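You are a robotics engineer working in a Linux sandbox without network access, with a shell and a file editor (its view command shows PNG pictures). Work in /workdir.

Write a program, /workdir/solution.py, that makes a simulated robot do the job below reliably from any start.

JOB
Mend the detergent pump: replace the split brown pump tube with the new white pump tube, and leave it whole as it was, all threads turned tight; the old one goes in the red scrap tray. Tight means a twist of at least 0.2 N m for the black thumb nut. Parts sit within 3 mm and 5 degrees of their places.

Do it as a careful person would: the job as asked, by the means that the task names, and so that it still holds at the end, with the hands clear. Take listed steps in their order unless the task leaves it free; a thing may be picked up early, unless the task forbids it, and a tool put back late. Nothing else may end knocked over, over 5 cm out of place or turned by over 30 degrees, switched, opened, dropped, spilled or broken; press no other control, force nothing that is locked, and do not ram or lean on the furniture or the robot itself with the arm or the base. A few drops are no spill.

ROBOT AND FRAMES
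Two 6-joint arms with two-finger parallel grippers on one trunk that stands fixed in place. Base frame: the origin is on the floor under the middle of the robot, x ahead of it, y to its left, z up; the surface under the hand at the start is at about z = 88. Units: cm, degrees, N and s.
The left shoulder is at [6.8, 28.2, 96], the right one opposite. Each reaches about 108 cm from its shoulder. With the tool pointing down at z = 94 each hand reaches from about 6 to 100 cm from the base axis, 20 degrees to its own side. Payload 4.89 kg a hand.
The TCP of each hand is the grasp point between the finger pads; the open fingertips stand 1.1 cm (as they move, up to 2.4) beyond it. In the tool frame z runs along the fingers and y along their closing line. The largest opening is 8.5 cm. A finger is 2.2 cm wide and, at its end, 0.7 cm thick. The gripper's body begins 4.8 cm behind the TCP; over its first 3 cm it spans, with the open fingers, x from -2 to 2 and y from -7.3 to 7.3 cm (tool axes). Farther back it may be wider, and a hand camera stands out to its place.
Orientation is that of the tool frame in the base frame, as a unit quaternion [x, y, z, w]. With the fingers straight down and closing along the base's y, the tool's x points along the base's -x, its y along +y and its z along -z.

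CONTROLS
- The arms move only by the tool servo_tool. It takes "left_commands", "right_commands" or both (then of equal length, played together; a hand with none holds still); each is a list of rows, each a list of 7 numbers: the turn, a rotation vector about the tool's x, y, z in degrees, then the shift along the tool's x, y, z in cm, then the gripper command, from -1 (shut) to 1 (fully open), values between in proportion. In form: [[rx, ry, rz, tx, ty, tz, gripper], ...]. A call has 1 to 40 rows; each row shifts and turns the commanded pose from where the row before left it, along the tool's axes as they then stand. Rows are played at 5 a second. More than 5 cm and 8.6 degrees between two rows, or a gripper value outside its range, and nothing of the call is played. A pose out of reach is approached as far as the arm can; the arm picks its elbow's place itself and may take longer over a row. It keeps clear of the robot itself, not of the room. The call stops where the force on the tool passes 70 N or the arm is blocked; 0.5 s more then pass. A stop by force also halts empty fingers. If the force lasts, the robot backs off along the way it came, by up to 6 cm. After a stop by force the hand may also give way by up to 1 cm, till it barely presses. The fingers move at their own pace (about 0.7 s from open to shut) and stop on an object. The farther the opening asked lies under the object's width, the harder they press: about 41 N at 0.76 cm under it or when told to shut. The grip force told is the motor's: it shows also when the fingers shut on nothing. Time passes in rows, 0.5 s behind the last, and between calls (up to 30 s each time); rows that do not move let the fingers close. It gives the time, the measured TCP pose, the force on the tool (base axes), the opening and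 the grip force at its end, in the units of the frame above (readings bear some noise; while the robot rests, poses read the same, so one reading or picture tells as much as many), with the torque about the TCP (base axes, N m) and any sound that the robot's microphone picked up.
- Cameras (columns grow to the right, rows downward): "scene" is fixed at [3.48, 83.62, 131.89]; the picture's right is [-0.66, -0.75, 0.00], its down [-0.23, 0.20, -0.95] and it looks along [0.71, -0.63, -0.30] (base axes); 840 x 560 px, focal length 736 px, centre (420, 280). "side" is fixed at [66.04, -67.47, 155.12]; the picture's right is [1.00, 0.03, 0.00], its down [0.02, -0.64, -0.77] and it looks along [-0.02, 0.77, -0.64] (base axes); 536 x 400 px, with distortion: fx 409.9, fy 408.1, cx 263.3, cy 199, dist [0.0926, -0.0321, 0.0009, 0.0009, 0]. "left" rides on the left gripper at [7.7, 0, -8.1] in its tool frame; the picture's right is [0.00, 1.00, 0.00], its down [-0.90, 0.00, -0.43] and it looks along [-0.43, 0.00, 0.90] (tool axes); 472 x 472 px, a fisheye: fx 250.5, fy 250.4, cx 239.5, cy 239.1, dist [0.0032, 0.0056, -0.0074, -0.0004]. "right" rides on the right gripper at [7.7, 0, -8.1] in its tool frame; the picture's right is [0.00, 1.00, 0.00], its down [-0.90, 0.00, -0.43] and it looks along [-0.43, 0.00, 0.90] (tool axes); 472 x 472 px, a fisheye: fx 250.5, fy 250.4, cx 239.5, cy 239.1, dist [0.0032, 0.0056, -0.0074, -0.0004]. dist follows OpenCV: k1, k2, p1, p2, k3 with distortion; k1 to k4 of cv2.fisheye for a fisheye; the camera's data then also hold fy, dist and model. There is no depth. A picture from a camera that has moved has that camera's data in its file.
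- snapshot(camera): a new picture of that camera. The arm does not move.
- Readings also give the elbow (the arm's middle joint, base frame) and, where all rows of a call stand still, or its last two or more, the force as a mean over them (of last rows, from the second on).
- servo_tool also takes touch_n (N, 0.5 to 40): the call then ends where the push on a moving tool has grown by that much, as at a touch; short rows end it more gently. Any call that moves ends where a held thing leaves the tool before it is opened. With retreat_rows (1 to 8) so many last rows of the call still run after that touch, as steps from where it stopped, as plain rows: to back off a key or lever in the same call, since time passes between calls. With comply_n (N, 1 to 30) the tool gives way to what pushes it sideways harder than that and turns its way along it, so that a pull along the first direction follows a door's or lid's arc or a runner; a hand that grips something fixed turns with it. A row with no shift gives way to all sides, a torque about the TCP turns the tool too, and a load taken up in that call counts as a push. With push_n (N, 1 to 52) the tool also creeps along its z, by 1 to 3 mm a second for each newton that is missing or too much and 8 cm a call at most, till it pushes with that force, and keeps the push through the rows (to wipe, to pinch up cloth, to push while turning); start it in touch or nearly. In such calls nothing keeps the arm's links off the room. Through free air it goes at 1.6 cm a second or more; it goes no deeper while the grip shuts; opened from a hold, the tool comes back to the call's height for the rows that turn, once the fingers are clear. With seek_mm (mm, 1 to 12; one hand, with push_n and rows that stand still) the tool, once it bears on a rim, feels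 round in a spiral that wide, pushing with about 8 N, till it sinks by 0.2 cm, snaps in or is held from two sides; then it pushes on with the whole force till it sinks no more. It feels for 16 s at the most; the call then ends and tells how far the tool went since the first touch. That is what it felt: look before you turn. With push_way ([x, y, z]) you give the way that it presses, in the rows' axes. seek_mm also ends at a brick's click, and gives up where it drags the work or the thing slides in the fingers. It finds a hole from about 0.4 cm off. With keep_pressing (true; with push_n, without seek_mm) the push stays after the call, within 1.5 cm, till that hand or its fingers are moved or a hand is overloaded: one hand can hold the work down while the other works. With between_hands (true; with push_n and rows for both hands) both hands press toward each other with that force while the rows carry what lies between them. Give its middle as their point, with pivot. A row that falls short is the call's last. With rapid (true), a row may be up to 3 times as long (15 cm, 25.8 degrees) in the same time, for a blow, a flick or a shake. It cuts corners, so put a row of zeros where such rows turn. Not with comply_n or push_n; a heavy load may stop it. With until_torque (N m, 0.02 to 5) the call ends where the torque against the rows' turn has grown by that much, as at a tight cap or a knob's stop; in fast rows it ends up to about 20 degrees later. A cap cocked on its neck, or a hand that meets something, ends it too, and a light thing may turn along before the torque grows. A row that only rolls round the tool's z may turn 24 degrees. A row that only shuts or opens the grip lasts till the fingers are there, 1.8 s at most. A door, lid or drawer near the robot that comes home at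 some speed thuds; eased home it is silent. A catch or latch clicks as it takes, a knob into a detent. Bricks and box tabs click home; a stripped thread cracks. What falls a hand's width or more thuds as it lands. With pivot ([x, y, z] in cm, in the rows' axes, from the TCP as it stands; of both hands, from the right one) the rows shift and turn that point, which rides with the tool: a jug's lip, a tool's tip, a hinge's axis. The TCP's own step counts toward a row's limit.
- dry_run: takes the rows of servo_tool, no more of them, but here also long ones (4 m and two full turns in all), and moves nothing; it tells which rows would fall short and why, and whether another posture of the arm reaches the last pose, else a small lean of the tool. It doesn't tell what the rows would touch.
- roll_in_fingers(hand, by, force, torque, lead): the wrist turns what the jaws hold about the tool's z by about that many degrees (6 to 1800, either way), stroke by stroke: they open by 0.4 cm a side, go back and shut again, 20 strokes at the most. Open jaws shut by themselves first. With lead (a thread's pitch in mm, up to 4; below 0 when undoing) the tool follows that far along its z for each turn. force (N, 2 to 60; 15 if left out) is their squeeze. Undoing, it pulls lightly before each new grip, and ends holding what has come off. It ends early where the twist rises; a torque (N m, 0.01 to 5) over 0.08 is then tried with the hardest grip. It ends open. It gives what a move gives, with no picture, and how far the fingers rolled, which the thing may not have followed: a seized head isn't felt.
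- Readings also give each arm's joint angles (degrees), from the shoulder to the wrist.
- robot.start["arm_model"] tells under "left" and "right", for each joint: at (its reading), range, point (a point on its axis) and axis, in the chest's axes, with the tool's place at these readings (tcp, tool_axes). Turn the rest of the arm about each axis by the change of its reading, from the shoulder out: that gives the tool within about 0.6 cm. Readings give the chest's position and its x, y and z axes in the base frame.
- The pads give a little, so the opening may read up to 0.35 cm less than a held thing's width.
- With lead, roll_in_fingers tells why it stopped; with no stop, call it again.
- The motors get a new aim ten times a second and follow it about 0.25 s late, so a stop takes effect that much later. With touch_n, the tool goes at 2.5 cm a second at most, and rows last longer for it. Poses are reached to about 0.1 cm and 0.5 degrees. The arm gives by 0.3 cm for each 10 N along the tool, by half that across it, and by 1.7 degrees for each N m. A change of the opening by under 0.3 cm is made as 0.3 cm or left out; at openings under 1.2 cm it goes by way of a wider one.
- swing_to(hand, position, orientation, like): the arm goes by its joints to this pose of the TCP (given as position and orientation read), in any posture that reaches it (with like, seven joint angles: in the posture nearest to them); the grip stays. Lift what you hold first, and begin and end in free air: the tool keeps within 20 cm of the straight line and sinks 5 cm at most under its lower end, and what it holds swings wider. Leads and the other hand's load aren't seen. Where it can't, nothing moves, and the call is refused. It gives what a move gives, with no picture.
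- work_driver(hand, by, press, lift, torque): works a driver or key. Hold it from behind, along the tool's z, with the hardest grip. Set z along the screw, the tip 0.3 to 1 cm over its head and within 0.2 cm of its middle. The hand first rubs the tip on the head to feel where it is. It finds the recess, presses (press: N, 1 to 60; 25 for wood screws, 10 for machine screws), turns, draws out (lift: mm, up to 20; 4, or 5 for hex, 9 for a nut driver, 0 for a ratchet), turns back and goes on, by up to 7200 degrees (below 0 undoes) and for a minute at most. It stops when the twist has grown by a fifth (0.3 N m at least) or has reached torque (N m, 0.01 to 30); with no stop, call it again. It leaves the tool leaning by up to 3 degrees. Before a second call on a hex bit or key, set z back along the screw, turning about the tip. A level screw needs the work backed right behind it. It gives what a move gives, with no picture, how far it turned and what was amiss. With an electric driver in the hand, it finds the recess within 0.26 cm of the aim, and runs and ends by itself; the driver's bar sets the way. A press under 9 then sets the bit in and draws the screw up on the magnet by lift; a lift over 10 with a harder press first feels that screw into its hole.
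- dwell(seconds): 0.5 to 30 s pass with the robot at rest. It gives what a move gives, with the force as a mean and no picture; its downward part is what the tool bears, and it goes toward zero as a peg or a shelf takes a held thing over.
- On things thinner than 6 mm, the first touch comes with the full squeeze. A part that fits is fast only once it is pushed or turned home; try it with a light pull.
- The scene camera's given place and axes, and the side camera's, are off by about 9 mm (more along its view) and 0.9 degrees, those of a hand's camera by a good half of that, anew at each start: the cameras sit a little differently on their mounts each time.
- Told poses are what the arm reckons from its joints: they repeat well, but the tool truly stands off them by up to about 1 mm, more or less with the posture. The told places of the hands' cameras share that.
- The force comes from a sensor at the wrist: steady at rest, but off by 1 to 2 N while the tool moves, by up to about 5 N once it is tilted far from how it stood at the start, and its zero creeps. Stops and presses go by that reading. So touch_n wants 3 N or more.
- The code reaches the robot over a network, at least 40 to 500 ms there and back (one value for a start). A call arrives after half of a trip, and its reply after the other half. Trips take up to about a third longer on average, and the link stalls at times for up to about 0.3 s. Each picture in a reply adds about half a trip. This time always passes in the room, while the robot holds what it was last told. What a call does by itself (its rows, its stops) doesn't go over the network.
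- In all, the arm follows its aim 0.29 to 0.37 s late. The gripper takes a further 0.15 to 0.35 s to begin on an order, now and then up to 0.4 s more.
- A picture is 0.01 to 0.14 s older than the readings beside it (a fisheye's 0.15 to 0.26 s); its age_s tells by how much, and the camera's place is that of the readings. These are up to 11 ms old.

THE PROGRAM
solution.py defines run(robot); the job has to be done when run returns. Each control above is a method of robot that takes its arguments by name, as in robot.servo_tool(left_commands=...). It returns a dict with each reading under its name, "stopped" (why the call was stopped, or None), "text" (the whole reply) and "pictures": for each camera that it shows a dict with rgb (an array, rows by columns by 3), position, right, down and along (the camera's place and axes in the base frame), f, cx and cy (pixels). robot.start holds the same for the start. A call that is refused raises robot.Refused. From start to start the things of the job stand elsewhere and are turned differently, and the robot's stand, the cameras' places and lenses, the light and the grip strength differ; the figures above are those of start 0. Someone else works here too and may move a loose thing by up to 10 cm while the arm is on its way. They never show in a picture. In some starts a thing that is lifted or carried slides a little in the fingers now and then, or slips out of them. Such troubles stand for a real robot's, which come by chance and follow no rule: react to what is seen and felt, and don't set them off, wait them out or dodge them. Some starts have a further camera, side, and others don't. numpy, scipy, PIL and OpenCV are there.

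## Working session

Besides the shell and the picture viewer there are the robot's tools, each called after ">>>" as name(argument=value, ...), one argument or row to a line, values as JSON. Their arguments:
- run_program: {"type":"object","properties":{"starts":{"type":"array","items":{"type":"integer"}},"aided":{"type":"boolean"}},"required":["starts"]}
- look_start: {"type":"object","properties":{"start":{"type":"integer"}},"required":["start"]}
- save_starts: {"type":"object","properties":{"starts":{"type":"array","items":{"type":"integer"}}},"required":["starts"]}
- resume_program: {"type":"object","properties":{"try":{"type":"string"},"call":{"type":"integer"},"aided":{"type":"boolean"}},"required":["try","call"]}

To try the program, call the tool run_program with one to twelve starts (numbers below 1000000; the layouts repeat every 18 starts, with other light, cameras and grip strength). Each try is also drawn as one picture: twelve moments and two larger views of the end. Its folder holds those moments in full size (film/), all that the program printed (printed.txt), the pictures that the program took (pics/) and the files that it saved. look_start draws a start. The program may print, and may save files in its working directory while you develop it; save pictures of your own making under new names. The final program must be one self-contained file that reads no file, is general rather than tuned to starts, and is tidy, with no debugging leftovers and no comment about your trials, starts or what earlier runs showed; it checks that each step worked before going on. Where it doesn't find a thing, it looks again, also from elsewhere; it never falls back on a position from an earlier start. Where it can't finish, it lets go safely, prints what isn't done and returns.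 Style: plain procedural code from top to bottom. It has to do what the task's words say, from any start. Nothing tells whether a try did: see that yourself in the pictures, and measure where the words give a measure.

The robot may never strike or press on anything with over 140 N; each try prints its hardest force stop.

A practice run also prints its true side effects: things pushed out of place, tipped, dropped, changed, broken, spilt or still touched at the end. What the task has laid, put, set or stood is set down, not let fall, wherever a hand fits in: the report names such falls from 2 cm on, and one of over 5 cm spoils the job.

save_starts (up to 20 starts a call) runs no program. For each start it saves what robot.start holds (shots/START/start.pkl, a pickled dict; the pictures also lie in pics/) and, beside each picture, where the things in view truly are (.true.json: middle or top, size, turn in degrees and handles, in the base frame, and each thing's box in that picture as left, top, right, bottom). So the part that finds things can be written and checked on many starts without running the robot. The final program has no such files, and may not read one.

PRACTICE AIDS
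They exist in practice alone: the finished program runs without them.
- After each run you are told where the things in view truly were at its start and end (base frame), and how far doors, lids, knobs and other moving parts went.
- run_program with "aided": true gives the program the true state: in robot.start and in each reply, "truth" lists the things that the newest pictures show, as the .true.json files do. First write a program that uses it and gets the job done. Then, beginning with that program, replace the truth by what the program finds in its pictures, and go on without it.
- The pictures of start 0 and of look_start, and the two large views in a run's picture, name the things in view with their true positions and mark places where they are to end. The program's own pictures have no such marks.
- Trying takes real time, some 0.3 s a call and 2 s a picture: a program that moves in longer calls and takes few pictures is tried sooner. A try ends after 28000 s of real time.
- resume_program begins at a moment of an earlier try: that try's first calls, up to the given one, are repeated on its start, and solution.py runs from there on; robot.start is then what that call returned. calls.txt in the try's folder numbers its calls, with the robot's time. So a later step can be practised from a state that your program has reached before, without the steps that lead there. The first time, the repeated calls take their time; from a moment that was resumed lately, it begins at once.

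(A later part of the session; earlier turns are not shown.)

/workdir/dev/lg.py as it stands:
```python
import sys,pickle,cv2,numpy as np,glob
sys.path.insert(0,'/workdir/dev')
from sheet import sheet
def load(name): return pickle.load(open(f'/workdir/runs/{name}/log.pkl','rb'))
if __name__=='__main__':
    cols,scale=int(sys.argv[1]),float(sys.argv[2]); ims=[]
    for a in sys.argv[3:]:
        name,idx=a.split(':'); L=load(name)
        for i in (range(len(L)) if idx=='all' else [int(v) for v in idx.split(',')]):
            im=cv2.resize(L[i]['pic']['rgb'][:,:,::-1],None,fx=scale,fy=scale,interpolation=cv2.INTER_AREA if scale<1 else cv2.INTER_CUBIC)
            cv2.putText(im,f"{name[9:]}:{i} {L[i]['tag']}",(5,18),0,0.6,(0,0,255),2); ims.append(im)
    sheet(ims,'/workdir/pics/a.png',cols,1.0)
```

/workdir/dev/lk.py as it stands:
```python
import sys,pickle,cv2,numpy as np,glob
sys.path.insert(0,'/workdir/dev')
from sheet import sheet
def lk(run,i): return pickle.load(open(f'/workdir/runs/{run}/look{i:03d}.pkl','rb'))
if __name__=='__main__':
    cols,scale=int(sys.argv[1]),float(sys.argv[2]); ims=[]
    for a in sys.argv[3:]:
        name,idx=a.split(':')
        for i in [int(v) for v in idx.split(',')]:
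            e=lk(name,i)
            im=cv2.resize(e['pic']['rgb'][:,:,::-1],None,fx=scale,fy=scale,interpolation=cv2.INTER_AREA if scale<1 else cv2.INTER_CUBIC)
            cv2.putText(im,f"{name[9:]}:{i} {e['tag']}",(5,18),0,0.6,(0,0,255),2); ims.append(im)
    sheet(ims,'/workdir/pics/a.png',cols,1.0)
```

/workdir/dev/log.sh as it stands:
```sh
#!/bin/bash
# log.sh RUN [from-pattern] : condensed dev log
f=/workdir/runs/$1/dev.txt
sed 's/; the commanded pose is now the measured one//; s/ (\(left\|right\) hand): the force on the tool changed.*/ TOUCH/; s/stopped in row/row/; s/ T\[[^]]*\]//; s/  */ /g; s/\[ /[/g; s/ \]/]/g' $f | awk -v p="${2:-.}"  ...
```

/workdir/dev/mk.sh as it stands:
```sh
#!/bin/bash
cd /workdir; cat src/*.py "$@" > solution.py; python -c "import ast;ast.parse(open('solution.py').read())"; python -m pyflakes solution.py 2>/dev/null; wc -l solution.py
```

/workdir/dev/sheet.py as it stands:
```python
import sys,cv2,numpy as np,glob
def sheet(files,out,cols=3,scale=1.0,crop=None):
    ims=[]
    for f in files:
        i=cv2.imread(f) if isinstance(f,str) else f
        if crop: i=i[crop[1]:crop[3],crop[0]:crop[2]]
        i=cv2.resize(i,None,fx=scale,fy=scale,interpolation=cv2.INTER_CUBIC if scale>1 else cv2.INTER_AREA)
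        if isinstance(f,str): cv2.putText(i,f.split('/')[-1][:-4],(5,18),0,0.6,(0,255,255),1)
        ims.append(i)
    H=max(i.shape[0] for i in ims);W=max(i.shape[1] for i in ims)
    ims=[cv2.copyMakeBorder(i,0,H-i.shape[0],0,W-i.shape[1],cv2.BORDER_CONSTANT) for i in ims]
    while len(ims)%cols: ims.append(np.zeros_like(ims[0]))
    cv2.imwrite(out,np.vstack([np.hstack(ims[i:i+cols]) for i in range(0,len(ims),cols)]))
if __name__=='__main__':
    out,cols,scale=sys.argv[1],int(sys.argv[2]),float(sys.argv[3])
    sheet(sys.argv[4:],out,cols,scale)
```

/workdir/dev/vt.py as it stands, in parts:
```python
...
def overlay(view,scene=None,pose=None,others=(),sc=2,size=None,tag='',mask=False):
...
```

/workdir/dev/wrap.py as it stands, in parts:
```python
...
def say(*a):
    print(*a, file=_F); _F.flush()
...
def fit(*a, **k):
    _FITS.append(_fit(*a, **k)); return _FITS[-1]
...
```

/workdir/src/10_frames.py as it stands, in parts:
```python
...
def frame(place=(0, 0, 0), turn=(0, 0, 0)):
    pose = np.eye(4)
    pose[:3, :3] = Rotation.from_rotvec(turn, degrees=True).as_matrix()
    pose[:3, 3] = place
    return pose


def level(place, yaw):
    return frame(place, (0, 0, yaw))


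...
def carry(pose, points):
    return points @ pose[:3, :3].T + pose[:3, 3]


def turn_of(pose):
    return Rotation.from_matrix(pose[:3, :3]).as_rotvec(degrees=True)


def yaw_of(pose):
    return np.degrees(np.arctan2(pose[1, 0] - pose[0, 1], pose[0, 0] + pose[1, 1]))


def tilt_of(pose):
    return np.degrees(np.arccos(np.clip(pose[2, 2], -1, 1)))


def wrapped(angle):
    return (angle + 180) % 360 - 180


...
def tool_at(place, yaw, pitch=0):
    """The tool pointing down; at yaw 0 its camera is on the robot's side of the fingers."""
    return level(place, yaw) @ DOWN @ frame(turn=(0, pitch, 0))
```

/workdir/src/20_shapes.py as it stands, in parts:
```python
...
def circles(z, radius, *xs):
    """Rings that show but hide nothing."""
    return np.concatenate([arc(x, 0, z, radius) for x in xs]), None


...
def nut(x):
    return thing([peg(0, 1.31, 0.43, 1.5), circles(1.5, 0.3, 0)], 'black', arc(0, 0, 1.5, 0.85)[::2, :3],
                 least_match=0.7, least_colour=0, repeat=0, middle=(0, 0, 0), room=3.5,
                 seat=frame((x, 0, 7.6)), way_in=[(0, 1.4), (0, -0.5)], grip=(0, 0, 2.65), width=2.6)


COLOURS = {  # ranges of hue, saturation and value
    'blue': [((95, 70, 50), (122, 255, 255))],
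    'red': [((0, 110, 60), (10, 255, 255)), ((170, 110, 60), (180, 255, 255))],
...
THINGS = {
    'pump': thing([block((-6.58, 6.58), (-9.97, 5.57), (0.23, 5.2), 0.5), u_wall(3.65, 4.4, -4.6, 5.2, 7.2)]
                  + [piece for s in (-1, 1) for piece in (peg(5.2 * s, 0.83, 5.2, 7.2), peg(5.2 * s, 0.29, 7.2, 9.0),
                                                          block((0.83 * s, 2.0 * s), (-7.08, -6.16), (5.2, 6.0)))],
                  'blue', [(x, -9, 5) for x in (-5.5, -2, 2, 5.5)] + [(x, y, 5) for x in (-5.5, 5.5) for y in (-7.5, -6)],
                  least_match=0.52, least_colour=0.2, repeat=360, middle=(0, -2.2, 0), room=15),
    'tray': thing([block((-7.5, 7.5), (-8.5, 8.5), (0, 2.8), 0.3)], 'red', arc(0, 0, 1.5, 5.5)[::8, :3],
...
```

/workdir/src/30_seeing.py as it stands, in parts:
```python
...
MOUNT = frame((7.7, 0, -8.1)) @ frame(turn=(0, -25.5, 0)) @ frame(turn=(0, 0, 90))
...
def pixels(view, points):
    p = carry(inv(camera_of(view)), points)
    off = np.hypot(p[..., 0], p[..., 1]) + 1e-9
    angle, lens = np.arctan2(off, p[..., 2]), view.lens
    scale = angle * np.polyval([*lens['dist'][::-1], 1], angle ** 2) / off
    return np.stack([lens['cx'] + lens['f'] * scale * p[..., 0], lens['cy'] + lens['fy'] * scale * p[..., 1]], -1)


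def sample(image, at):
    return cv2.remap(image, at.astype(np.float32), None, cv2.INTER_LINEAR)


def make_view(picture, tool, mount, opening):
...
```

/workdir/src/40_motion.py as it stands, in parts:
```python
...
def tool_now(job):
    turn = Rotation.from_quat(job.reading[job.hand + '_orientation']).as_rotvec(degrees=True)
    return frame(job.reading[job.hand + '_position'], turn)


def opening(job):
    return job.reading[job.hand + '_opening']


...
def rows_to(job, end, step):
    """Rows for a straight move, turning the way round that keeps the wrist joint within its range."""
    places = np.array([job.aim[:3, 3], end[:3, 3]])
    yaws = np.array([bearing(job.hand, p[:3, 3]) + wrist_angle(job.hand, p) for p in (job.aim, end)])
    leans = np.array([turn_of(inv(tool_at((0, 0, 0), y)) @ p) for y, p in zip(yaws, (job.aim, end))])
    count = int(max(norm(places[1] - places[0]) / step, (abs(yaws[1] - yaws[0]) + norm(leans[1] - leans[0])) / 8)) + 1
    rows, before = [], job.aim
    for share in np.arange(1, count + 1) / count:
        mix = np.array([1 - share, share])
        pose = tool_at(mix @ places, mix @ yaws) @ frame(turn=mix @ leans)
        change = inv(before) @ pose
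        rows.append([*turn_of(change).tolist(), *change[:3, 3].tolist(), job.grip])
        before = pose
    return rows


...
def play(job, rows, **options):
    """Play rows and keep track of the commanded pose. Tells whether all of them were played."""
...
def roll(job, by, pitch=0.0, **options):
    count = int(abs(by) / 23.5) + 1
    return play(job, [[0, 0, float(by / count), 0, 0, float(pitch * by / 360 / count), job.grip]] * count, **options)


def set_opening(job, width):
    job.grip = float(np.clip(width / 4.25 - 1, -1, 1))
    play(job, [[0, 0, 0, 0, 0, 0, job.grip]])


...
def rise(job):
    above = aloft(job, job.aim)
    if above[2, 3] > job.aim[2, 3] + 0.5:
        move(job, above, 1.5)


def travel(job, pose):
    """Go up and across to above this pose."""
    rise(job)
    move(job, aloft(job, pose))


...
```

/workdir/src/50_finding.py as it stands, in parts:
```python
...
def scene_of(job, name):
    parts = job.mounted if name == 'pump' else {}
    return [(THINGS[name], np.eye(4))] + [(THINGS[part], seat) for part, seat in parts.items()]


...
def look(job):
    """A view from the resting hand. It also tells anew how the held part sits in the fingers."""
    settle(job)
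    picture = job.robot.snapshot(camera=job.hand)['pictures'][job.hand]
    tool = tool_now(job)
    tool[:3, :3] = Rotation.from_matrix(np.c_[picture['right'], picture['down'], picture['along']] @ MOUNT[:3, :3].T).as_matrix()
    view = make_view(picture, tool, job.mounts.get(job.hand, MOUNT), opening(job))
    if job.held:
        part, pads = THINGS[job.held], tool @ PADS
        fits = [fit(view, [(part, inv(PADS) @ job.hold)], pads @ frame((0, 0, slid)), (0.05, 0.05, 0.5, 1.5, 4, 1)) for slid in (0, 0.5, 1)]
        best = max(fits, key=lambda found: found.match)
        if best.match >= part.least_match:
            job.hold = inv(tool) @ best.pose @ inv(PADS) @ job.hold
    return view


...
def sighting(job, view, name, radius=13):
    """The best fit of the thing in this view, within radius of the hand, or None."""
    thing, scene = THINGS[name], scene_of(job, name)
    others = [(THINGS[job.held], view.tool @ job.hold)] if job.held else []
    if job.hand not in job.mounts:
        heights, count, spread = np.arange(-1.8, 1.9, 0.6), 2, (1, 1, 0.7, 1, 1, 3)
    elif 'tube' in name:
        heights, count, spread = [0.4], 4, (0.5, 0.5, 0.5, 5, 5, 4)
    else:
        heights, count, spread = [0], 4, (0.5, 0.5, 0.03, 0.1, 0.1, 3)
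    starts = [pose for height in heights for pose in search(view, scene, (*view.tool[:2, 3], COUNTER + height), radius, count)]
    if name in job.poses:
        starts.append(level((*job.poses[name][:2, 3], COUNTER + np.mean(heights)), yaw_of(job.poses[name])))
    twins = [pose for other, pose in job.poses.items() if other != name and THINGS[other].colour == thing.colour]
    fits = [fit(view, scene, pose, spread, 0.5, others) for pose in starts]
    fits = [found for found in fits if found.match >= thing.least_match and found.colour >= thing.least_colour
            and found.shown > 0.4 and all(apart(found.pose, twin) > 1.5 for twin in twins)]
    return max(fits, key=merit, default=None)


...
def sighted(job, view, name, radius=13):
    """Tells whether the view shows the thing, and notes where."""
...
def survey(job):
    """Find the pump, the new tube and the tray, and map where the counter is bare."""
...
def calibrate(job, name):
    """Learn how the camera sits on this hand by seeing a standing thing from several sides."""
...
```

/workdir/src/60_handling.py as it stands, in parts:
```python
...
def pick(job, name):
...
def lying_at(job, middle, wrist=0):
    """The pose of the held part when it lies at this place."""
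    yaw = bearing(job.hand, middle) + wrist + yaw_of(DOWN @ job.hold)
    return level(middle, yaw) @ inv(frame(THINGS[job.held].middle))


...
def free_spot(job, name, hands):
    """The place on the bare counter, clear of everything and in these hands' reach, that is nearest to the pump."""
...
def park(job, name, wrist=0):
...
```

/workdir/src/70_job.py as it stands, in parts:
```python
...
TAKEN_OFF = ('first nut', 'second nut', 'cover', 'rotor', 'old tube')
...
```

```bash
cd /workdir; cat > dev/off.py <<'E'
import sys,time,glob,pickle; sys.path.insert(0,'/workdir/dev')
from vt import *
from lk import lk
_NAMES = {'pump': ('detergent pump', (0, -2.2, 4.5)), 'tray': ('red scrap tray', (0, 0, 1.4)), 'old tube': ('split brown pump tube', (0, -1.3, 1.72)),
          'new tube': ('new white pump tube', (0, -1.3, 1.72)), 'rotor': ('pump rotor', (0, 0, 1.6)), 'cover': ('clear pump cover', (0, 0, 1.1)),
          'first nut': ('black thumb nut', (0, 0, 0.75)), 'second nut': ('black thumb nut', (0, 0, 0.75))}
def err(e,name,pose):
    n, c = _NAMES[name]; c = carry(pose, np.array(c))
    ts = [t for t in (e['truth'] or []) if t['name'] == n and 'centre' in t]
    if not ts: return ''
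    t = min(ts, key=lambda t: norm(c - t['centre']))
    return ' ERR %s yaw %.1f tilt %.1f/%s' % (c - t['centre'], wrapped(yaw_of(pose) - t['yaw']) if THINGS[name].repeat else 0, tilt_of(pose), t['tilt'])
def state(run,i):
    e=lk(run,i); job=SimpleNamespace(**e['state'],reading=e['reading']); p=e['pic']
    tool=tool_now(job); tool[:3,:3]=Rotation.from_matrix(np.c_[p['right'],p['down'],p['along']]@MOUNT[:3,:3].T).as_matrix()
    return e,job,make_view(p,tool,job.mounts.get(job.hand,MOUNT),opening(job))
def fs(f): return 'm%.2f s%.2f c%.2f'%(f.match,f.shown,f.colour)
E
cat > dev/t7.py <<'E'
from off import *
ims=[]
for i in (44,45,46,48,52):
    e,job,v=state('017_start0',i); sc=scene_of(job,'pump')
    for oth in ([(THINGS['cover'],v.tool@job.hold)],[]):
        f=fit(v,sc,job.poses['pump']@frame((.15,-.1,0),(0,0,1)),(.5,.5,.03,.1,.1,3),.5,oth); print(i,len(oth),fs(f),err(e,'pump',f.pose))
    sp=carry(f.pose,THINGS['pump'].spots); print(sample(v.hsv,pixels(v,sp)[None])[0].tolist())
    if i in(44,45): ims.append(overlay(v,sc,f.pose,size=600,sc=4))
e,job,v=state('017_start0',15); ims.append(overlay(v,[(THINGS['first nut'],I)],v.tool@job.hold@frame((0,0,-.33)),size=600,sc=8))
sheet(ims,'/workdir/pics/a.png',3)
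E
python dev/t7.py
```

```text
44 1 m0.92 s0.24 c0.50  ERR [-0.03 -0.03  0.04] yaw 0.3 tilt 0.2/0
44 0 m0.64 s0.92 c0.50  ERR [-0.04 -0.03  0.04] yaw 0.3 tilt 0.1/0
[[101, 99, 208], [101, 81, 211], [104, 14, 217], [46, 2, 220], [101, 113, 212], [100, 120, 208], [87, 2, 218], [97, 24, 209]]
45 1 m0.69 s0.87 c0.06  ERR [ 0.   -0.05 -0.03] yaw 0.2 tilt 0.1/0
45 0 m0.69 s0.87 c0.06  ERR [ 0.   -0.05 -0.03] yaw 0.2 tilt 0.1/0
[[102, 58, 204], [101, 75, 195], [102, 56, 191], [103, 55, 191], [102, 50, 197], [101, 51, 195], [103, 56, 190], [103, 59, 187]]
46 1 m0.50 s0.50 c0.00  ERR [ 0.   -0.04  0.01] yaw 0.0 tilt 0.1/0
46 0 m0.50 s0.50 c0.00  ERR [ 0.   -0.04  0.01] yaw 0.0 tilt 0.1/0
[[102, 57, 175], [102, 65, 176], [102, 63, 177], [102, 64, 172], [102, 62, 174], [103, 57, 174], [102, 58, 177], [30, 56, 36]]
48 1 m0.81 s0.23 c0.50  ERR [-0.09 -0.27 -0.07] yaw 0.3 tilt 0.2/0
48 0 m0.60 s0.92 c0.50  ERR [-0.03 -0.01  0.03] yaw 0.3 tilt 0.1/0
[[101, 100, 178], [101, 88, 176], [103, 18, 180], [0, 0, 185], [100, 118, 177], [100, 122, 175], [81, 3, 186], [98, 27, 178]]
52 1 m0.69 s0.24 c0.48  ERR [-0.1  -0.27 -0.07] yaw 0.3 tilt 0.2/0
52 0 m0.58 s0.92 c0.50  ERR [-0.03 -0.02  0.02] yaw 0.3 tilt 0.1/0
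[[101, 99, 172], [102, 87, 170], [101, 15, 174], [25, 1, 179], [100, 116, 171], [100, 120, 169], [91, 2, 178], [98, 28, 171]]
```

View /workdir/pics/a.png

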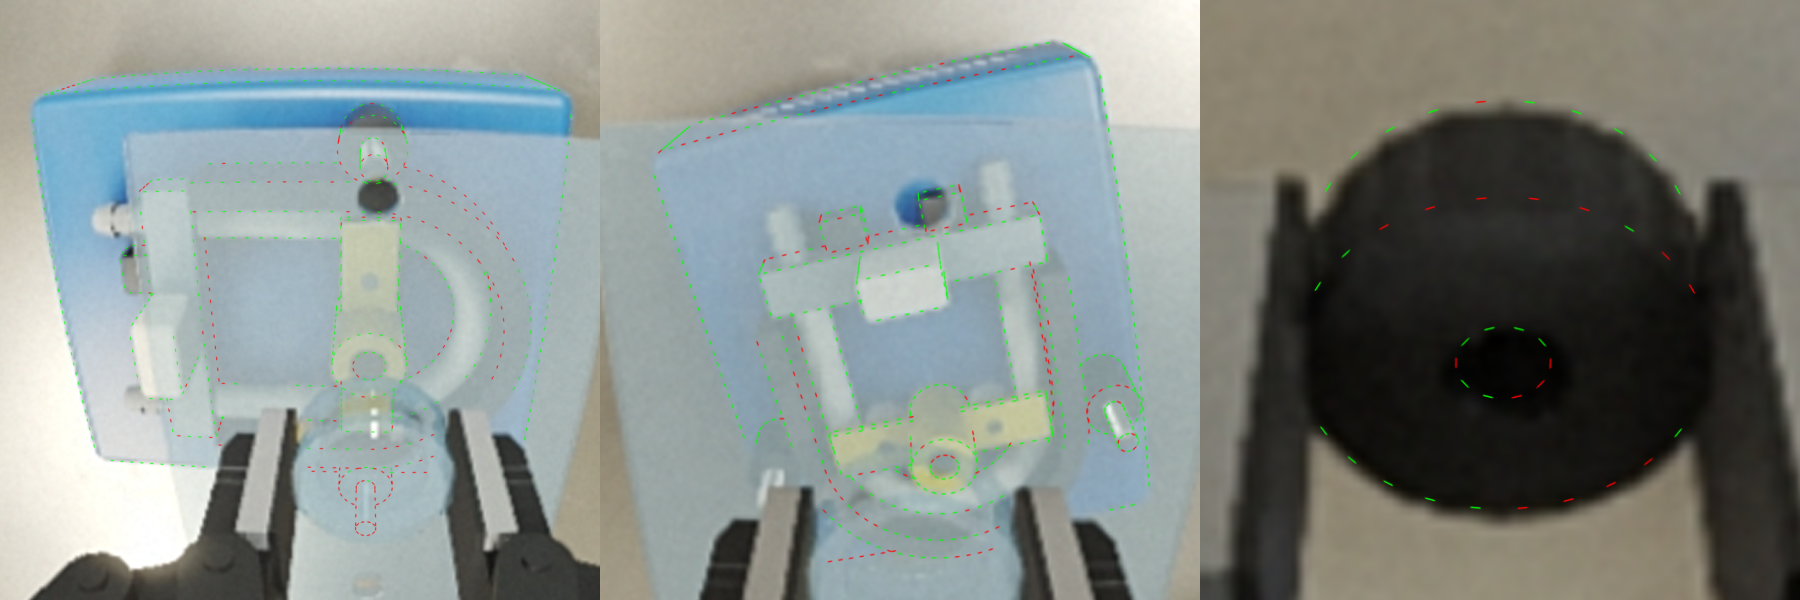

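```bash
cd /workdir; python - <<'E'
def sub(p,*pairs):
    s=open(p).read()
    for a,b in pairs:
        assert a in s,a
        s=s.replace(a,b)
    open(p,'w').write(s)
sub('/workdir/src/40_motion.py',("""        pose = tool_at(mix @ places, mix @ yaws) @ frame(turn=mix @ leans)
        change = inv(before) @ pose
        rows.append([*turn_of(change).tolist(), *change[:3, 3].tolist(), job.grip])
        before = pose
""","""        change = inv(before) @ tool_at(mix @ places, mix @ yaws) @ frame(turn=mix @ leans)
        turn, shift = turn_of(change).round(1), change[:3, 3].round(2)
        rows.append([*turn.tolist(), *shift.tolist(), job.grip])
        before = before @ frame(shift, turn)
"""),("""    count = int(abs(by) / 23.5) + 1
    return play(job, [[0, 0, float(by / count), 0, 0, float(pitch * by / 360 / count), job.grip]] * count, **options)
""","""    angles = np.linspace(0, by, int(abs(by) / 23.5) + 2)
    steps = zip(np.diff(angles.round(1)).tolist(), np.diff((pitch * angles / 360).round(2)).tolist())
    return play(job, [[0, 0, turn, 0, 0, shift, job.grip] for turn, shift in steps], **options)
"""))
sub('/workdir/src/50_finding.py',("if job.held else []\n    if job.hand","if job.held not in (None, 'cover') else []\n    if job.hand"),("best.match >= part.least_match","best.match >= 0.5"))
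sub('/workdir/src/20_shapes.py',("(95, 70, 50)","(95, 45, 50)"),("least_match=0.52","least_match=0.45"),("circles(1.5, 0.3, 0)","circles(1.5, 0.34, 0)"))
E
cat > dev/x1.py <<'E'


def _t(job,name):
    n=_NAMES[name][0]; return [(t['centre'],t['yaw'],t['tilt']) for t in job.reading.get('truth',[]) if t['name']==n and 'centre' in t]
def mend(job):
    _J[0]=job; t0=time.time()
    survey(job); calibrate(job,'pump')
    dead=set(); rng=np.random.default_rng(1)
    order=list(TAKEN_OFF)+['new tube']+['first nut','rotor','cover','new tube','second nut']*8
    for k,name in enumerate(order):
        if name in dead: continue
        if time.time()-t0>1700: break
        try:
            pick(job,name); tp=job.reading['clock']
            spot=free_spot(job,name,[job.hand])
            if k>5:
                travel(job,lying_at(job,spot+[3,4,0],40)@inv(job.hold))
            park(job,name)
        except Slipped:
            say('SLIP',name,'after %.1f s'%(job.reading['clock']-tp),'from',(tool_now(job)@job.hold)[:3,3],'yaw %.0f'%yaw_of(tool_now(job)@job.hold),_t(job,name))
            job.held, job.poses[name] = None, tool_now(job) @ job.hold
            set_opening(job, 8.5); rise(job); v=look(job); say('LANDED',_t(job,name))
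            if not sighted(job,v,name): dead.add(name)
        except Trouble as e:
            say('TROUBLE',e); dead.add(name)
E
dev/mk.sh dev/wrap.py dev/x1.py
```

```text
1046 solution.py
```

>>> run_program(
  starts=[4,23],
  aided=true,
)

```text
start 4: the program ran to its end; ended at 1012 s after 552 calls; force stops 0; side effects: none; picture: runs/018_start4/film.png
truly, at the start (base frame, cm): detergent pump middle [74.3, 26.4, 92.5], turned -102.0 degrees; new white pump tube middle [81.7, 50.0, 90.4], turned 171.0 degrees; pump rotor middle [76.4, 26.0, 94.8], turned -102.0 degrees; clear pump cover middle [76.4, 26.0, 96.3], turned -102.0 degrees; black thumb nut middle [77.5, 31.0, 96.3], turned -102.0 degrees; black thumb nut middle [75.4, 20.9, 96.3], turned -102.0 degrees; split brown pump tube middle [75.1, 26.2, 94.9], turned -102.0 degrees; red scrap tray top [74.4, -7.4, 88.4], turned -66.0 degrees; spares board middle [73.7, 47.9, 88.4], turned -79.0 degrees; red scrap tray middle [74.4, -7.4, 89.4], turned -66.0 degrees
truly, at the end (base frame, cm): detergent pump middle [74.3, 26.4, 92.5], turned -102.0 degrees; new white pump tube middle [50.2, 7.4, 89.7], turned 156.0 degrees; pump rotor middle [59.8, 20.8, 89.6], turned 164.0 degrees; clear pump cover middle [54.2, 39.5, 89.1], turned -159.0 degrees; black thumb nut middle [62.6, 12.0, 88.7], turned 141.0 degrees; black thumb nut middle [55.5, 26.5, 88.7], turned 156.0 degrees; split brown pump tube middle [46.0, 20.9, 89.7], turned 170.0 degrees; red scrap tray top [74.4, -7.4, 88.4], turned -66.0 degrees; hardness meter middle [69.7, -42.3, 88.9], turned -93.0 degrees; hardness meter power button middle [69.3, -50.4, 90.2], slid to -0.0 (shut 0.0, open 0.4); test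 kit drawer middle [54.5, -49.2, 73.8], slid to 0.0 (shut 0.0, open 36.8); fork drawer middle [54.6, 49.3, 73.7], slid to 0.0 (shut 0.0, open 36.8); spares board middle [73.7, 47.9, 88.4], turned -79.0 degrees
truly, parts that move: fork drawer slides from 0 (shut) to 368 (open) mm: 0 at the start, 0 to 0 on the way, 0 at the end; hardness meter power button slides from 0 (shut) to 4 (open) mm: -0 at the start, -0 to -0 on the way, -0 at the end; probe thermometer power button slides from 0 (shut) to 4 (open) mm: -0 at the start, -0 to -0 on the way, -0 at the end; test kit drawer slides from 0 (shut) to 368 (open) mm: 0 at the start, 0 to 0 on the way, 0 at the end; spoon drawer slides from 0 (shut) to 368 (open) mm: 0 at the start, 0 to 0 on the way, 0 at the end
Not done: take off the first nut, take off the second nut, take off the cover, take off the rotor, take off the old tube, put the old tube in the tray, put on the new tube, put on the rotor, put on the cover, put on the first nut, put on the second nut.

start 23: the program ran to its end; ended at 1016 s after 521 calls; force stops 0; side effects: none; picture: runs/018_start23/film.png
truly, at the start (base frame, cm): detergent pump middle [60.2, 10.5, 92.5], turned -70.0 degrees; new white pump tube middle [62.1, 35.6, 90.5], turned 138.0 degrees; pump rotor middle [62.2, 11.3, 94.8], turned -70.0 degrees; clear pump cover middle [62.2, 11.3, 96.3], turned -70.0 degrees; black thumb nut middle [60.4, 16.1, 96.3], turned -70.0 degrees; black thumb nut middle [64.0, 6.4, 96.3], turned -70.0 degrees; split brown pump tube middle [61.0, 10.8, 94.9], turned -70.0 degrees; red scrap tray top [60.0, -22.5, 88.4], turned -112.0 degrees; red scrap tray middle [60.0, -22.5, 89.4], turned -112.0 degrees; spares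 board middle [64.8, 41.2, 88.4], turned -88.0 degrees; spoon drawer middle [44.6, -10.0, 73.7], slid to 0.0 (shut 0.0, open 36.8); beaker middle [80.0, -41.0, 93.5], turned -90.0 degrees
truly, at the end (base frame, cm): detergent pump middle [60.2, 10.5, 92.5], turned -70.0 degrees; new white pump tube middle [49.9, 35.6, 89.7], turned 9.0 degrees; pump rotor middle [51.6, -6.5, 89.6], turned -35.0 degrees; clear pump cover middle [40.1, -1.5, 89.1], turned -38.0 degrees; black thumb nut middle [43.0, 17.5, 88.7], turned -174.0 degrees; black thumb nut middle [41.5, 10.5, 88.7], turned -158.0 degrees; split brown pump tube middle [36.0, 26.1, 89.7], turned -6.0 degrees; red scrap tray top [60.0, -22.5, 88.4], turned -112.0 degrees; hardness meter middle [59.7, -52.3, 88.9], turned -93.0 degrees; spares board middle [64.8, 41.2, 88.4], turned -88.0 degrees; hardness meter power button middle [59.3, -60.4, 90.2], slid to -0.0 (shut 0.0, open 0.4); fork drawer middle [44.6, 39.3, 73.7], slid to 0.0 (shut 0.0, open 36.8); red scrap tray middle [60.0, -22.5, 89.4], turned -112.0 degrees; test kit drawer middle [44.5, -59.2, 73.8], slid to 0.0 (shut 0.0, open 36.8); probe thermometer middle [67.7, -52.3, 88.9], turned -86.0 degrees; probe thermometer power button middle [68.2, -60.4, 90.2], slid to -0.0 (shut 0.0, open 0.4)
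truly, parts that move: spoon drawer slides from 0 (shut) to 368 (open) mm: 0 at the start, 0 to 0 on the way, 0 at the end; fork drawer slides from 0 (shut) to 368 (open) mm: 0 at the start, 0 to 0 on the way, 0 at the end; hardness meter power button slides from 0 (shut) to 4 (open) mm: -0 at the start, -0 to -0 on the way, -0 at the end; probe thermometer power button slides from 0 (shut) to 4 (open) mm: -0 at the start, -0 to -0 on the way, -0 at the end; test kit drawer slides from 0 (shut) to 368 (open) mm: 0 at the start, 0 to 0 on the way, 0 at the end
Not done: take off the first nut, take off the second nut, take off the cover, take off the rotor, take off the old tube, put the old tube in the tray, put on the new tube, put on the rotor, put on the cover, put on the first nut, put on the second nut.
```

```bash
cd /workdir; for s in 4 23; do echo "== $s"; dev/log.sh 018_start$s . | grep -E "HOLD|SLIP|LANDED|TROUBLE|!!|heard|find|False|NONE.*xx|rms|pick|real" | sed 's/ at \[[^]]*\] w-\?[0-9]*//; s/ERR.*yaw/yaw/' | awk '/pick/{p=$0; next} {print p, $0; p=""}' | cut -c1-220; done; grep -A3 unscrew runs/018_start4/dev.txt | cut -c1-130 | head -5
```

```text
== 4
  mount [-0.09 0.22 0.31] [-0.11 0.34 0.42] rms 0.054
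#33 t104 pick first nut  look 12 HOLD [-0.03 0.02 0.11] [0.88 0.04 -0.] m0.83 yaw 0.0 tilt 0.8/0
#83 t217 pick second nut  look 15 HOLD [-0.04 0.03 0.05] [0.95 -0.65 0.] m0.74 yaw 0.0 tilt 1.4/0
  !! park Slipped() tool [56.97 19.48 91.95] op 0.0
 SLIP second nut after 12.8 s from [57. 19.52 89.25] yaw -10 [([56.9, 19.6, 88.7], 148.0, 0), ([55.5, 26.5, 88.7], 156.0, 0)]
 LANDED [([56.9, 19.6, 88.7], 148.0, 0), ([55.5, 26.5, 88.7], 156.0, 0)]
#131 t320 pick cover  look 18 HOLD [0. 0.03 0.12] [0.28 -1.12 -0.1] m0.79 yaw -0.3 tilt 0.7/0
#153 t356 pick rotor  look 21 HOLD [-0.03 0. 0.03] [0.2 -0.48 -0.14] m0.75 yaw -0.1 tilt 0.4/0
#175 t393 pick old tube  look 24 HOLD [0.01 -0. -0.07] [-0.27 -0.15 -0.02] m0.93 yaw 0.2 tilt 0.2/0
#197 t431 pick new tube  look 27 HOLD [0.03 0.02 -0.05] [0.38 -0.5 0.07] m0.94 yaw 0.2 tilt 0.6/0
  -> park False
#218 t469 pick first nut  look 30 HOLD [-0.04 0.02 -0.] [0.89 0.28 -0.] m0.80 yaw 0.0 tilt 1.0/0
 !! pick Slipped() tool [60.37 12.94 101.82] op 0.0 SLIP rotor after 37.3 s from [60.36 12.93 98.12] yaw 164 [([60.5, 12.9, 89.6], -169.0, 0)]
 LANDED [([60.5, 12.9, 89.6], -169.0, 0)]
#253 t525 pick cover  look 35 HOLD [0.03 0.02 -0.03] [0.16 -0.54 0.24] m0.80 yaw 0.3 tilt 0.4/0
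#275 t563 pick new tube #279 t568 find new tube
 #288 t577 find new tube
 #297 t586 find new tube
 !! pick Trouble("the new tube can't be seen steadily") tool [51.85 11.12 101.17] op 8.47 TROUBLE the new tube can't be seen steadily
#303 t592 pick second nut  look 47 HOLD [-0.04 -0.01 -0.] [-0.36 -1.34 -0.] m0.74 yaw 0.0 tilt 1.1/1
#325 t629 pick first nut  look 50 HOLD [-0. 0.03 -0.02] [0.9 0.37 -0.] m0.89 yaw 0.0 tilt 0.8/0
#347 t666 pick rotor  look 53 HOLD [-0.02 0. 0.03] [0.12 -0.4 0.33] m0.77 yaw 0.3 tilt 0.3/0
#369 t703 pick cover  look 56 HOLD [0.03 0.03 -0.01] [0.39 -0.43 -0.02] m0.80 yaw 0.5 tilt 0.6/0
#391 t740 pick second nut  look 59 HOLD [-0.06 0.01 -0.11] [0.15 0.63 -0.] m0.74 yaw 0.0 tilt 0.8/1
#413 t778 pick first nut  look 62 HOLD [-0.05 0.01 -0.09] [0.58 0.18 -0.] m0.83 yaw 0.0 tilt 0.7/0
#435 t817 pick rotor  look 65 HOLD [-0.08 0. 0.04] [-0.11 -0.86 0.33] m0.79 yaw 0.2 tilt 0.8/0
#457 t854 pick cover  look 68 HOLD [0.04 0.03 -0.01] [0.3 -0.26 -0.15] m0.80 yaw -0.2 tilt 0.4/0
#479 t892 pick second nut  look 71 HOLD [-0.08 -0.01 -0.16] [-0.16 1.37 0.] m0.66 yaw 0.0 tilt 1.4/1
#501 t930 pick first nut  look 74 HOLD [-0.03 0.02 -0.03] [0.46 0.63 -0.] m0.83 yaw 0.0 tilt 1.0/0
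#523 t968 pick rotor SLIP rotor after 2.9 s from [60.02 21.97 98.83] yaw -147 [([59.8, 20.8, 89.6], 164.0, 0)]
 LANDED [([59.8, 20.8, 89.6], 164.0, 0)]
 !! pick Slipped() tool [54.53 38.94 101.71] op 0.0 SLIP cover after 22.7 s from [54.53 38.94 98.76] yaw -167 [([54.2, 39.5, 89.1], -159.0, 0)]
 LANDED [([54.2, 39.5, 89.1], -159.0, 0)]
 real 1718 s, 552 calls
== 23
  mount [0.06 -0.21 -0.18] [-0.84 0.2 0.34] rms 0.030
#33 t107 pick first nut  look 12 HOLD [0.02 0. 0.01] [-0.31 0.77 0.] m0.77 yaw 0.0 tilt 0.9/0
#83 t224 pick second nut  look 15 HOLD [-0.01 -0. -0.06] [-0.23 0.4 0.] m0.71 yaw 0.0 tilt 0.3/0
#133 t334 pick cover  look 18 HOLD [0.08 0.03 -0.05] [0.32 -0.11 -0.12] m0.78 yaw 0.2 tilt 0.5/0
#155 t371 pick rotor  look 21 HOLD [0.02 0.01 0.16] [-0.37 -1.03 -0.09] m0.82 yaw 0.2 tilt 1.4/1
#177 t408 pick old tube  look 24 HOLD [-0.04 0.05 0.14] [-0.41 -0.25 -0.13] m0.92 yaw 0.0 tilt 0.6/0
#199 t445 pick new tube  look 27 HOLD [-0.11 0.02 0.13] [-0.03 -0.48 0.26] m0.84 yaw -0.0 tilt 0.5/0
#220 t485 pick first nut  look 32 HOLD [0.02 -0. -0.01] [-0.61 0.33 0.] m0.80 yaw 0.0 tilt 0.7/0
#255 t546 pick rotor  look 35 HOLD [-0.02 0.02 0.06] [-0.04 -0.51 0.04] m0.80 yaw 0.1 tilt 0.5/0
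#277 t584 pick cover  look 38 HOLD [0.09 0.04 0.04] [0.48 -0.23 0.03] m0.78 yaw 0.3 tilt 0.4/0
#299 t623 pick new tube  look 41 HOLD [-0.03 0.04 0.17] [-0.23 -1.2 -0.19] m0.86 yaw 0.3 tilt 1.0/0
#321 t662 pick second nut  look 44 HOLD [-0.01 0.01 -0.03] [-0.07 -0.2 -0.] m0.80 yaw 0.0 tilt 0.2/1
#343 t701 pick first nut  look 47 HOLD [0.02 -0. -0.07] [-0.44 0.94 0.] m0.76 yaw 0.0 tilt 0.7/0
#365 t739 pick rotor  look 50 HOLD [-0.11 0.01 0.09] [0.16 -0.84 0.67] m0.86 yaw -0.2 tilt 0.9/0
#387 t777 pick cover  look 53 HOLD [-0.07 0.03 0.05] [0.36 -0.61 0.02] m0.77 yaw 0.2 tilt 0.8/0
#409 t817 pick new tube  look 56 HOLD [-0.07 0. 0.11] [0.18 -0.73 0.15] m0.85 yaw -0.6 tilt 0.4/0
#431 t856 pick second nut  look 59 HOLD [-0.02 0. -0.03] [-0.11 -0.83 -0.] m0.77 yaw 0.0 tilt 0.8/1
#453 t895 pick first nut  look 62 HOLD [0.06 0. -0.04] [-0.18 0.77 0.] m0.73 yaw 0.0 tilt 1.0/1
#475 t934 pick rotor  look 65 HOLD [0.05 0.01 0.02] [0.42 -0.75 0.2] m0.88 yaw -0.5 tilt 1.0/0
#497 t972 pick cover  look 68 HOLD [0.05 -0.01 0.01] [-0.42 -0.33 0.14] m0.79 yaw -0.3 tilt 0.6/0
 real 1710 s, 521 calls
#41 t124 unscrew first nut
      #70 t194 servo {'touch_n': 3.5} p[75.31, 20.86, 99.53] F[-0.2, -0.1, 0.2] T[0.04, -0.03, -0.01] op2.52 
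#71 t196 park first nut
   look 12 at [ 55.48  26.5  101.18] w0 HOLD [-0.03  0.02  0.11] [ 0.88  0.04 -0.  ] m0.83 ERR [ 0.01  0.02 -0.03] yaw 0.0 tilt 0.
--
```

```bash
cd /workdir; dev/log.sh 018_start4 "look 27" | grep -E "look|see" | sed -n '1,4p;20,36p' | cut -c1-170; dev/log.sh 018_start23 "look 27" | head -22 | cut -c1-170; python dev/lk.py 3 1 018_start4:28,37,38 018_start23:28,29,30
```

```text
 look 27 at [51.91 11.25 102.64] w-4 HOLD [0.03 0.02 -0.05] [0.38 -0.5 0.07] m0.94 ERR [-0.1 0.03 0.09] yaw 0.2 tilt 0.6/0
 look 28 at [51.92 11.15 101.22] w-4
 see new tube [45.67 19.59 88.02] y170 m0.92 s1.00 c0.74 ERR [-4.29 13.45 0.05] yaw 14.1 tilt 0.6/0 | 2nd m0.91 c1.00 [50. 6.] 0.3s
 look 29 at [55.46 26.42 101.22] w0
 look 38 at [42.98 21.59 108.07] w0
 see new tube [49.62 6.08 88.05] y156 m0.76 s0.87 c1.00 ERR [-0.06 -0.12 0.06] yaw 0.0 tilt 0.3/0 | 2nd m0.88 c0.22 [46. 19.] 0.4s
 look 39 at [51.82 11.14 101.22] w-4
 see new tube [45.66 19.57 87.97] y170 m0.93 s1.00 c0.73 ERR [-4.31 13.44 0.] yaw 14.1 tilt 0.6/0 | 2nd m0.91 c1.00 [50. 6.] 0.3s
 look 40 at [46.63 24.91 101.22] w-5
 see new tube NONE | 2nd m0.87 c0.07 [46. 19.] 0.3s
 look 41 at [42.98 21.58 108.02] w0
 see new tube [49.59 6.11 88.04] y156 m0.76 s0.87 c1.00 ERR [-0.09 -0.1 0.07] yaw 0.4 tilt 0.4/0 | 2nd m0.82 c0.24 [46. 20.] 0.4s
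 look 42 at [51.74 11.09 101.21] w-4
 see new tube [45.65 19.56 88.01] y170 m0.92 s1.00 c0.75 ERR [-4.32 13.44 0.04] yaw 14.0 tilt 0.4/0 | 2nd m0.90 c1.00 [50. 6.] 0.3s
 look 43 at [46.6 24.94 101.17] w-5
 see new tube NONE | 2nd m0.89 c0.07 [46. 20.] 0.3s
 look 44 at [42.97 21.54 108.04] w0
 see new tube [49.61 6.09 88.06] y156 m0.76 s0.87 c1.00 ERR [-0.07 -0.11 0.08] yaw 0.0 tilt 0.4/0 | 2nd m0.87 c0.24 [46. 19.] 0.4s
 look 45 at [51.85 11.12 101.17] w-4
 see new tube [45.66 19.57 88.02] y170 m0.93 s1.00 c0.73 ERR [-4.31 13.44 0.04] yaw 14.0 tilt 0.2/0 | 2nd m0.91 c1.00 [50. 6.] 0.3s
 !! pick Trouble("the new tube can't be seen steadily") tool [51.85 11.12 101.17] op 8.47
 look 27 at [50.54 32.03 102.62] w5 HOLD [-0.11 0.02 0.13] [-0.03 -0.48 0.26] m0.84 ERR [-0.01 0.01 0.04] yaw -0.0 tilt 0.5/0
 #214 t477 servo {'touch_n': 3.5} p[50.46, 32.01, 92.05] F[0.1, -0.4, 0.9] op1.23 row 10 TOUCH
 lower gap 0.07
 look 28 at [50.43 31.99 101.2] w4
 see new tube [49.68 37.41 88.02] y9 m0.89 s1.00 c1.00 ERR [-0.02 0.02 0.04] yaw -0.2 tilt 0.2/0 | 2nd m0.48 c1.00 [48. 37.] 0.3s
 -> park True
#220 t485 pick first nut
 look 29 at [41.39 10.45 101.13] w-0
 see first nut [41.5 10.45 88.] y-0 m0.96 s1.00 c1.00 ERR [0. -0.05 0.05] yaw 0.0 tilt 0.0/0 | 2nd m0.96 c0.39 [43. 18.] 0.1s
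 look 30 at [41.43 10.45 101.16] w-0
 see first nut [46.47 4.65 88.] y0 m0.88 s1.00 c1.00 ERR [-0.03 -0.05 0.05] yaw 0.0 tilt 0.0/0 | 2nd m0.96 c0.50 [43. 18.] 0.1s
 look 31 at [46.46 4.69 101.18] w0
 see first nut [46.48 4.66 88.] y-0 m0.96 s1.00 c1.00 ERR [-0.02 -0.04 0.05] yaw 0.0 tilt 0.0/0 | 2nd m0.38 c1.00 [52. 13.] 0.1s
 grasped op 2.69
#243 t526 park first nut
 look 32 at [41.53 10.5 101.15] w0 HOLD [0.02 -0. -0.01] [-0.61 0.33 0.] m0.80 ERR [0.02 0.01 0.06] yaw 0.0 tilt 0.7/0
 #249 t538 servo {'touch_n': 3.5} p[41.54, 10.48, 90.67] F[-0.7, -1.0, 1.1] op2.69 row 10 TOUCH
 lower gap 0.03
 look 33 at [41.49 10.5 101.2] w0
 see first nut [41.5 10.44 88.] y-0 m0.95 s1.00 c1.00 ERR [-0. -0.06 0.05] yaw 0.0 tilt 0.0/0 | 2nd m0.95 c0.49 [43. 18.] 0.1s
 -> park True
#255 t546 pick rotor
```

View /workdir/pics/a.png

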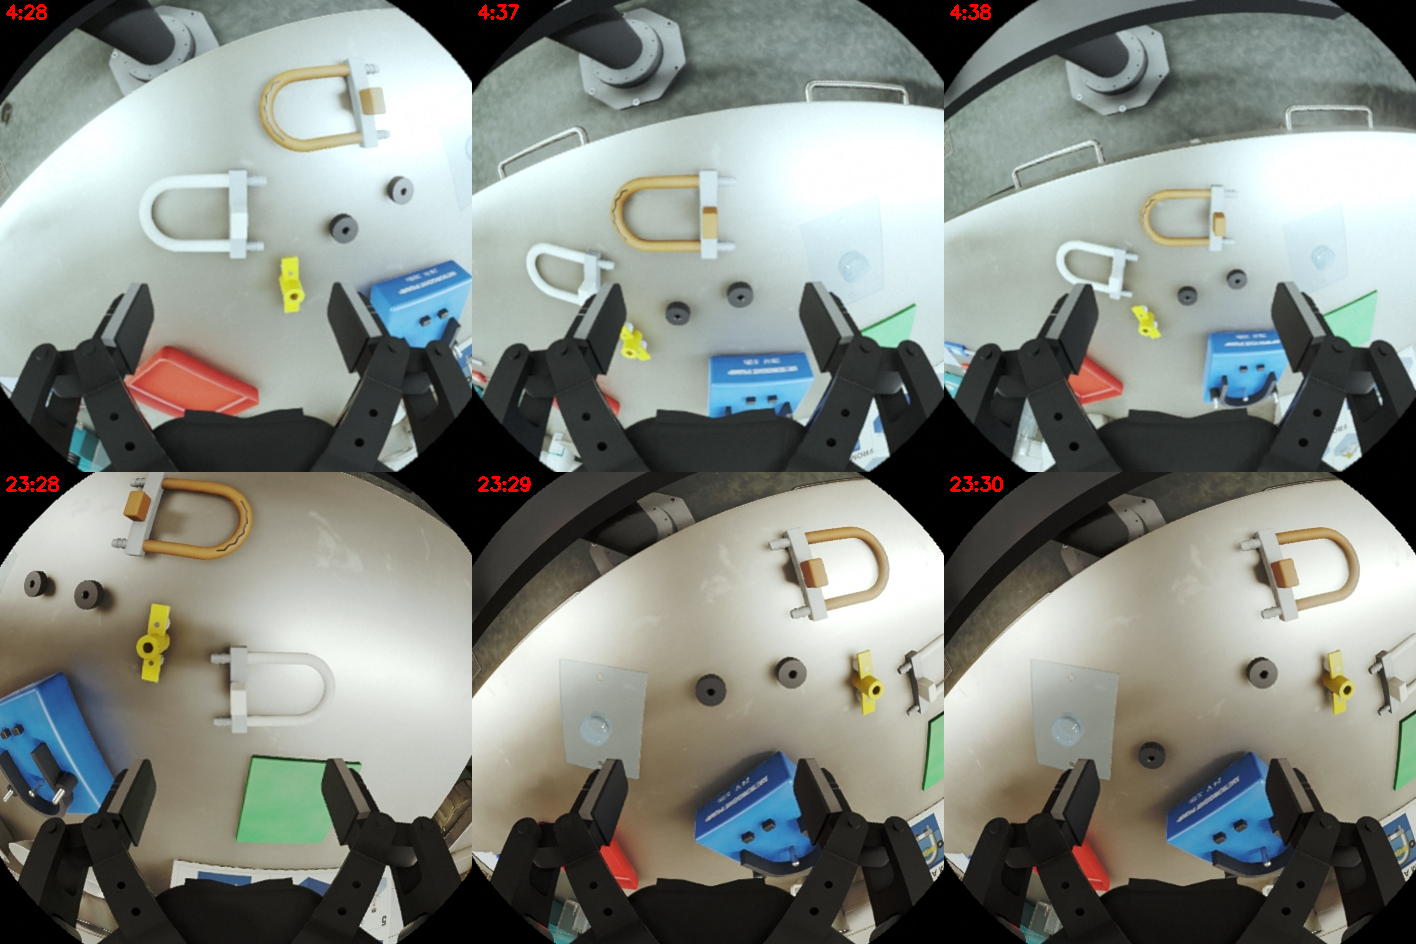

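```bash
cd /workdir; cat > dev/t8.py <<'E'
from off import *
ims=[]
R=THINGS['rotor']
e,job,v=state('017_start5',22)
best=None
for yaw in (52,232):
  for t in (90,-90):
    p=level((44.3,-0.4,88.94),yaw)@frame(turn=(t,0,0))@frame((0,0,-1.6)); f=fit(v,[(R,I)],p,(.3,.3,.3,3,3,5)); print(yaw,t,fs(f))
    if best is None or f.match>best.match: best=f
P=best.pose; print(P.round(2))
for i in (22,23):
    e,job,v=state('017_start5',i)
    x,z=np.meshgrid(np.arange(-4,4,.0125),np.arange(4,-1,-.0125))
    im=sample(v.rgb,pixels(v,carry(P,np.dstack([x,0*x,z]))))[:,:,::-1].astype(np.uint8).copy()
    for g in range(9): im[::4,min(g*80,639)]=(0,0,255)
    for g in range(5): im[g*80,::4]=(0,0,255)
    ims.append(im)
sheet(ims,'/workdir/pics/a.png',2)
E
python dev/t8.py
```

```text
52 90 m0.58 s1.00 c1.00
52 -90 m0.69 s1.00 c1.00
232 90 m0.68 s1.00 c1.00
232 -90 m0.55 s1.00 c1.00
[[ 0.63 -0.01 -0.78 45.5 ]
 [ 0.77 -0.09  0.63 -1.38]
 [-0.07 -1.   -0.05 89.4 ]
 [ 0.    0.    0.    1.  ]]
```

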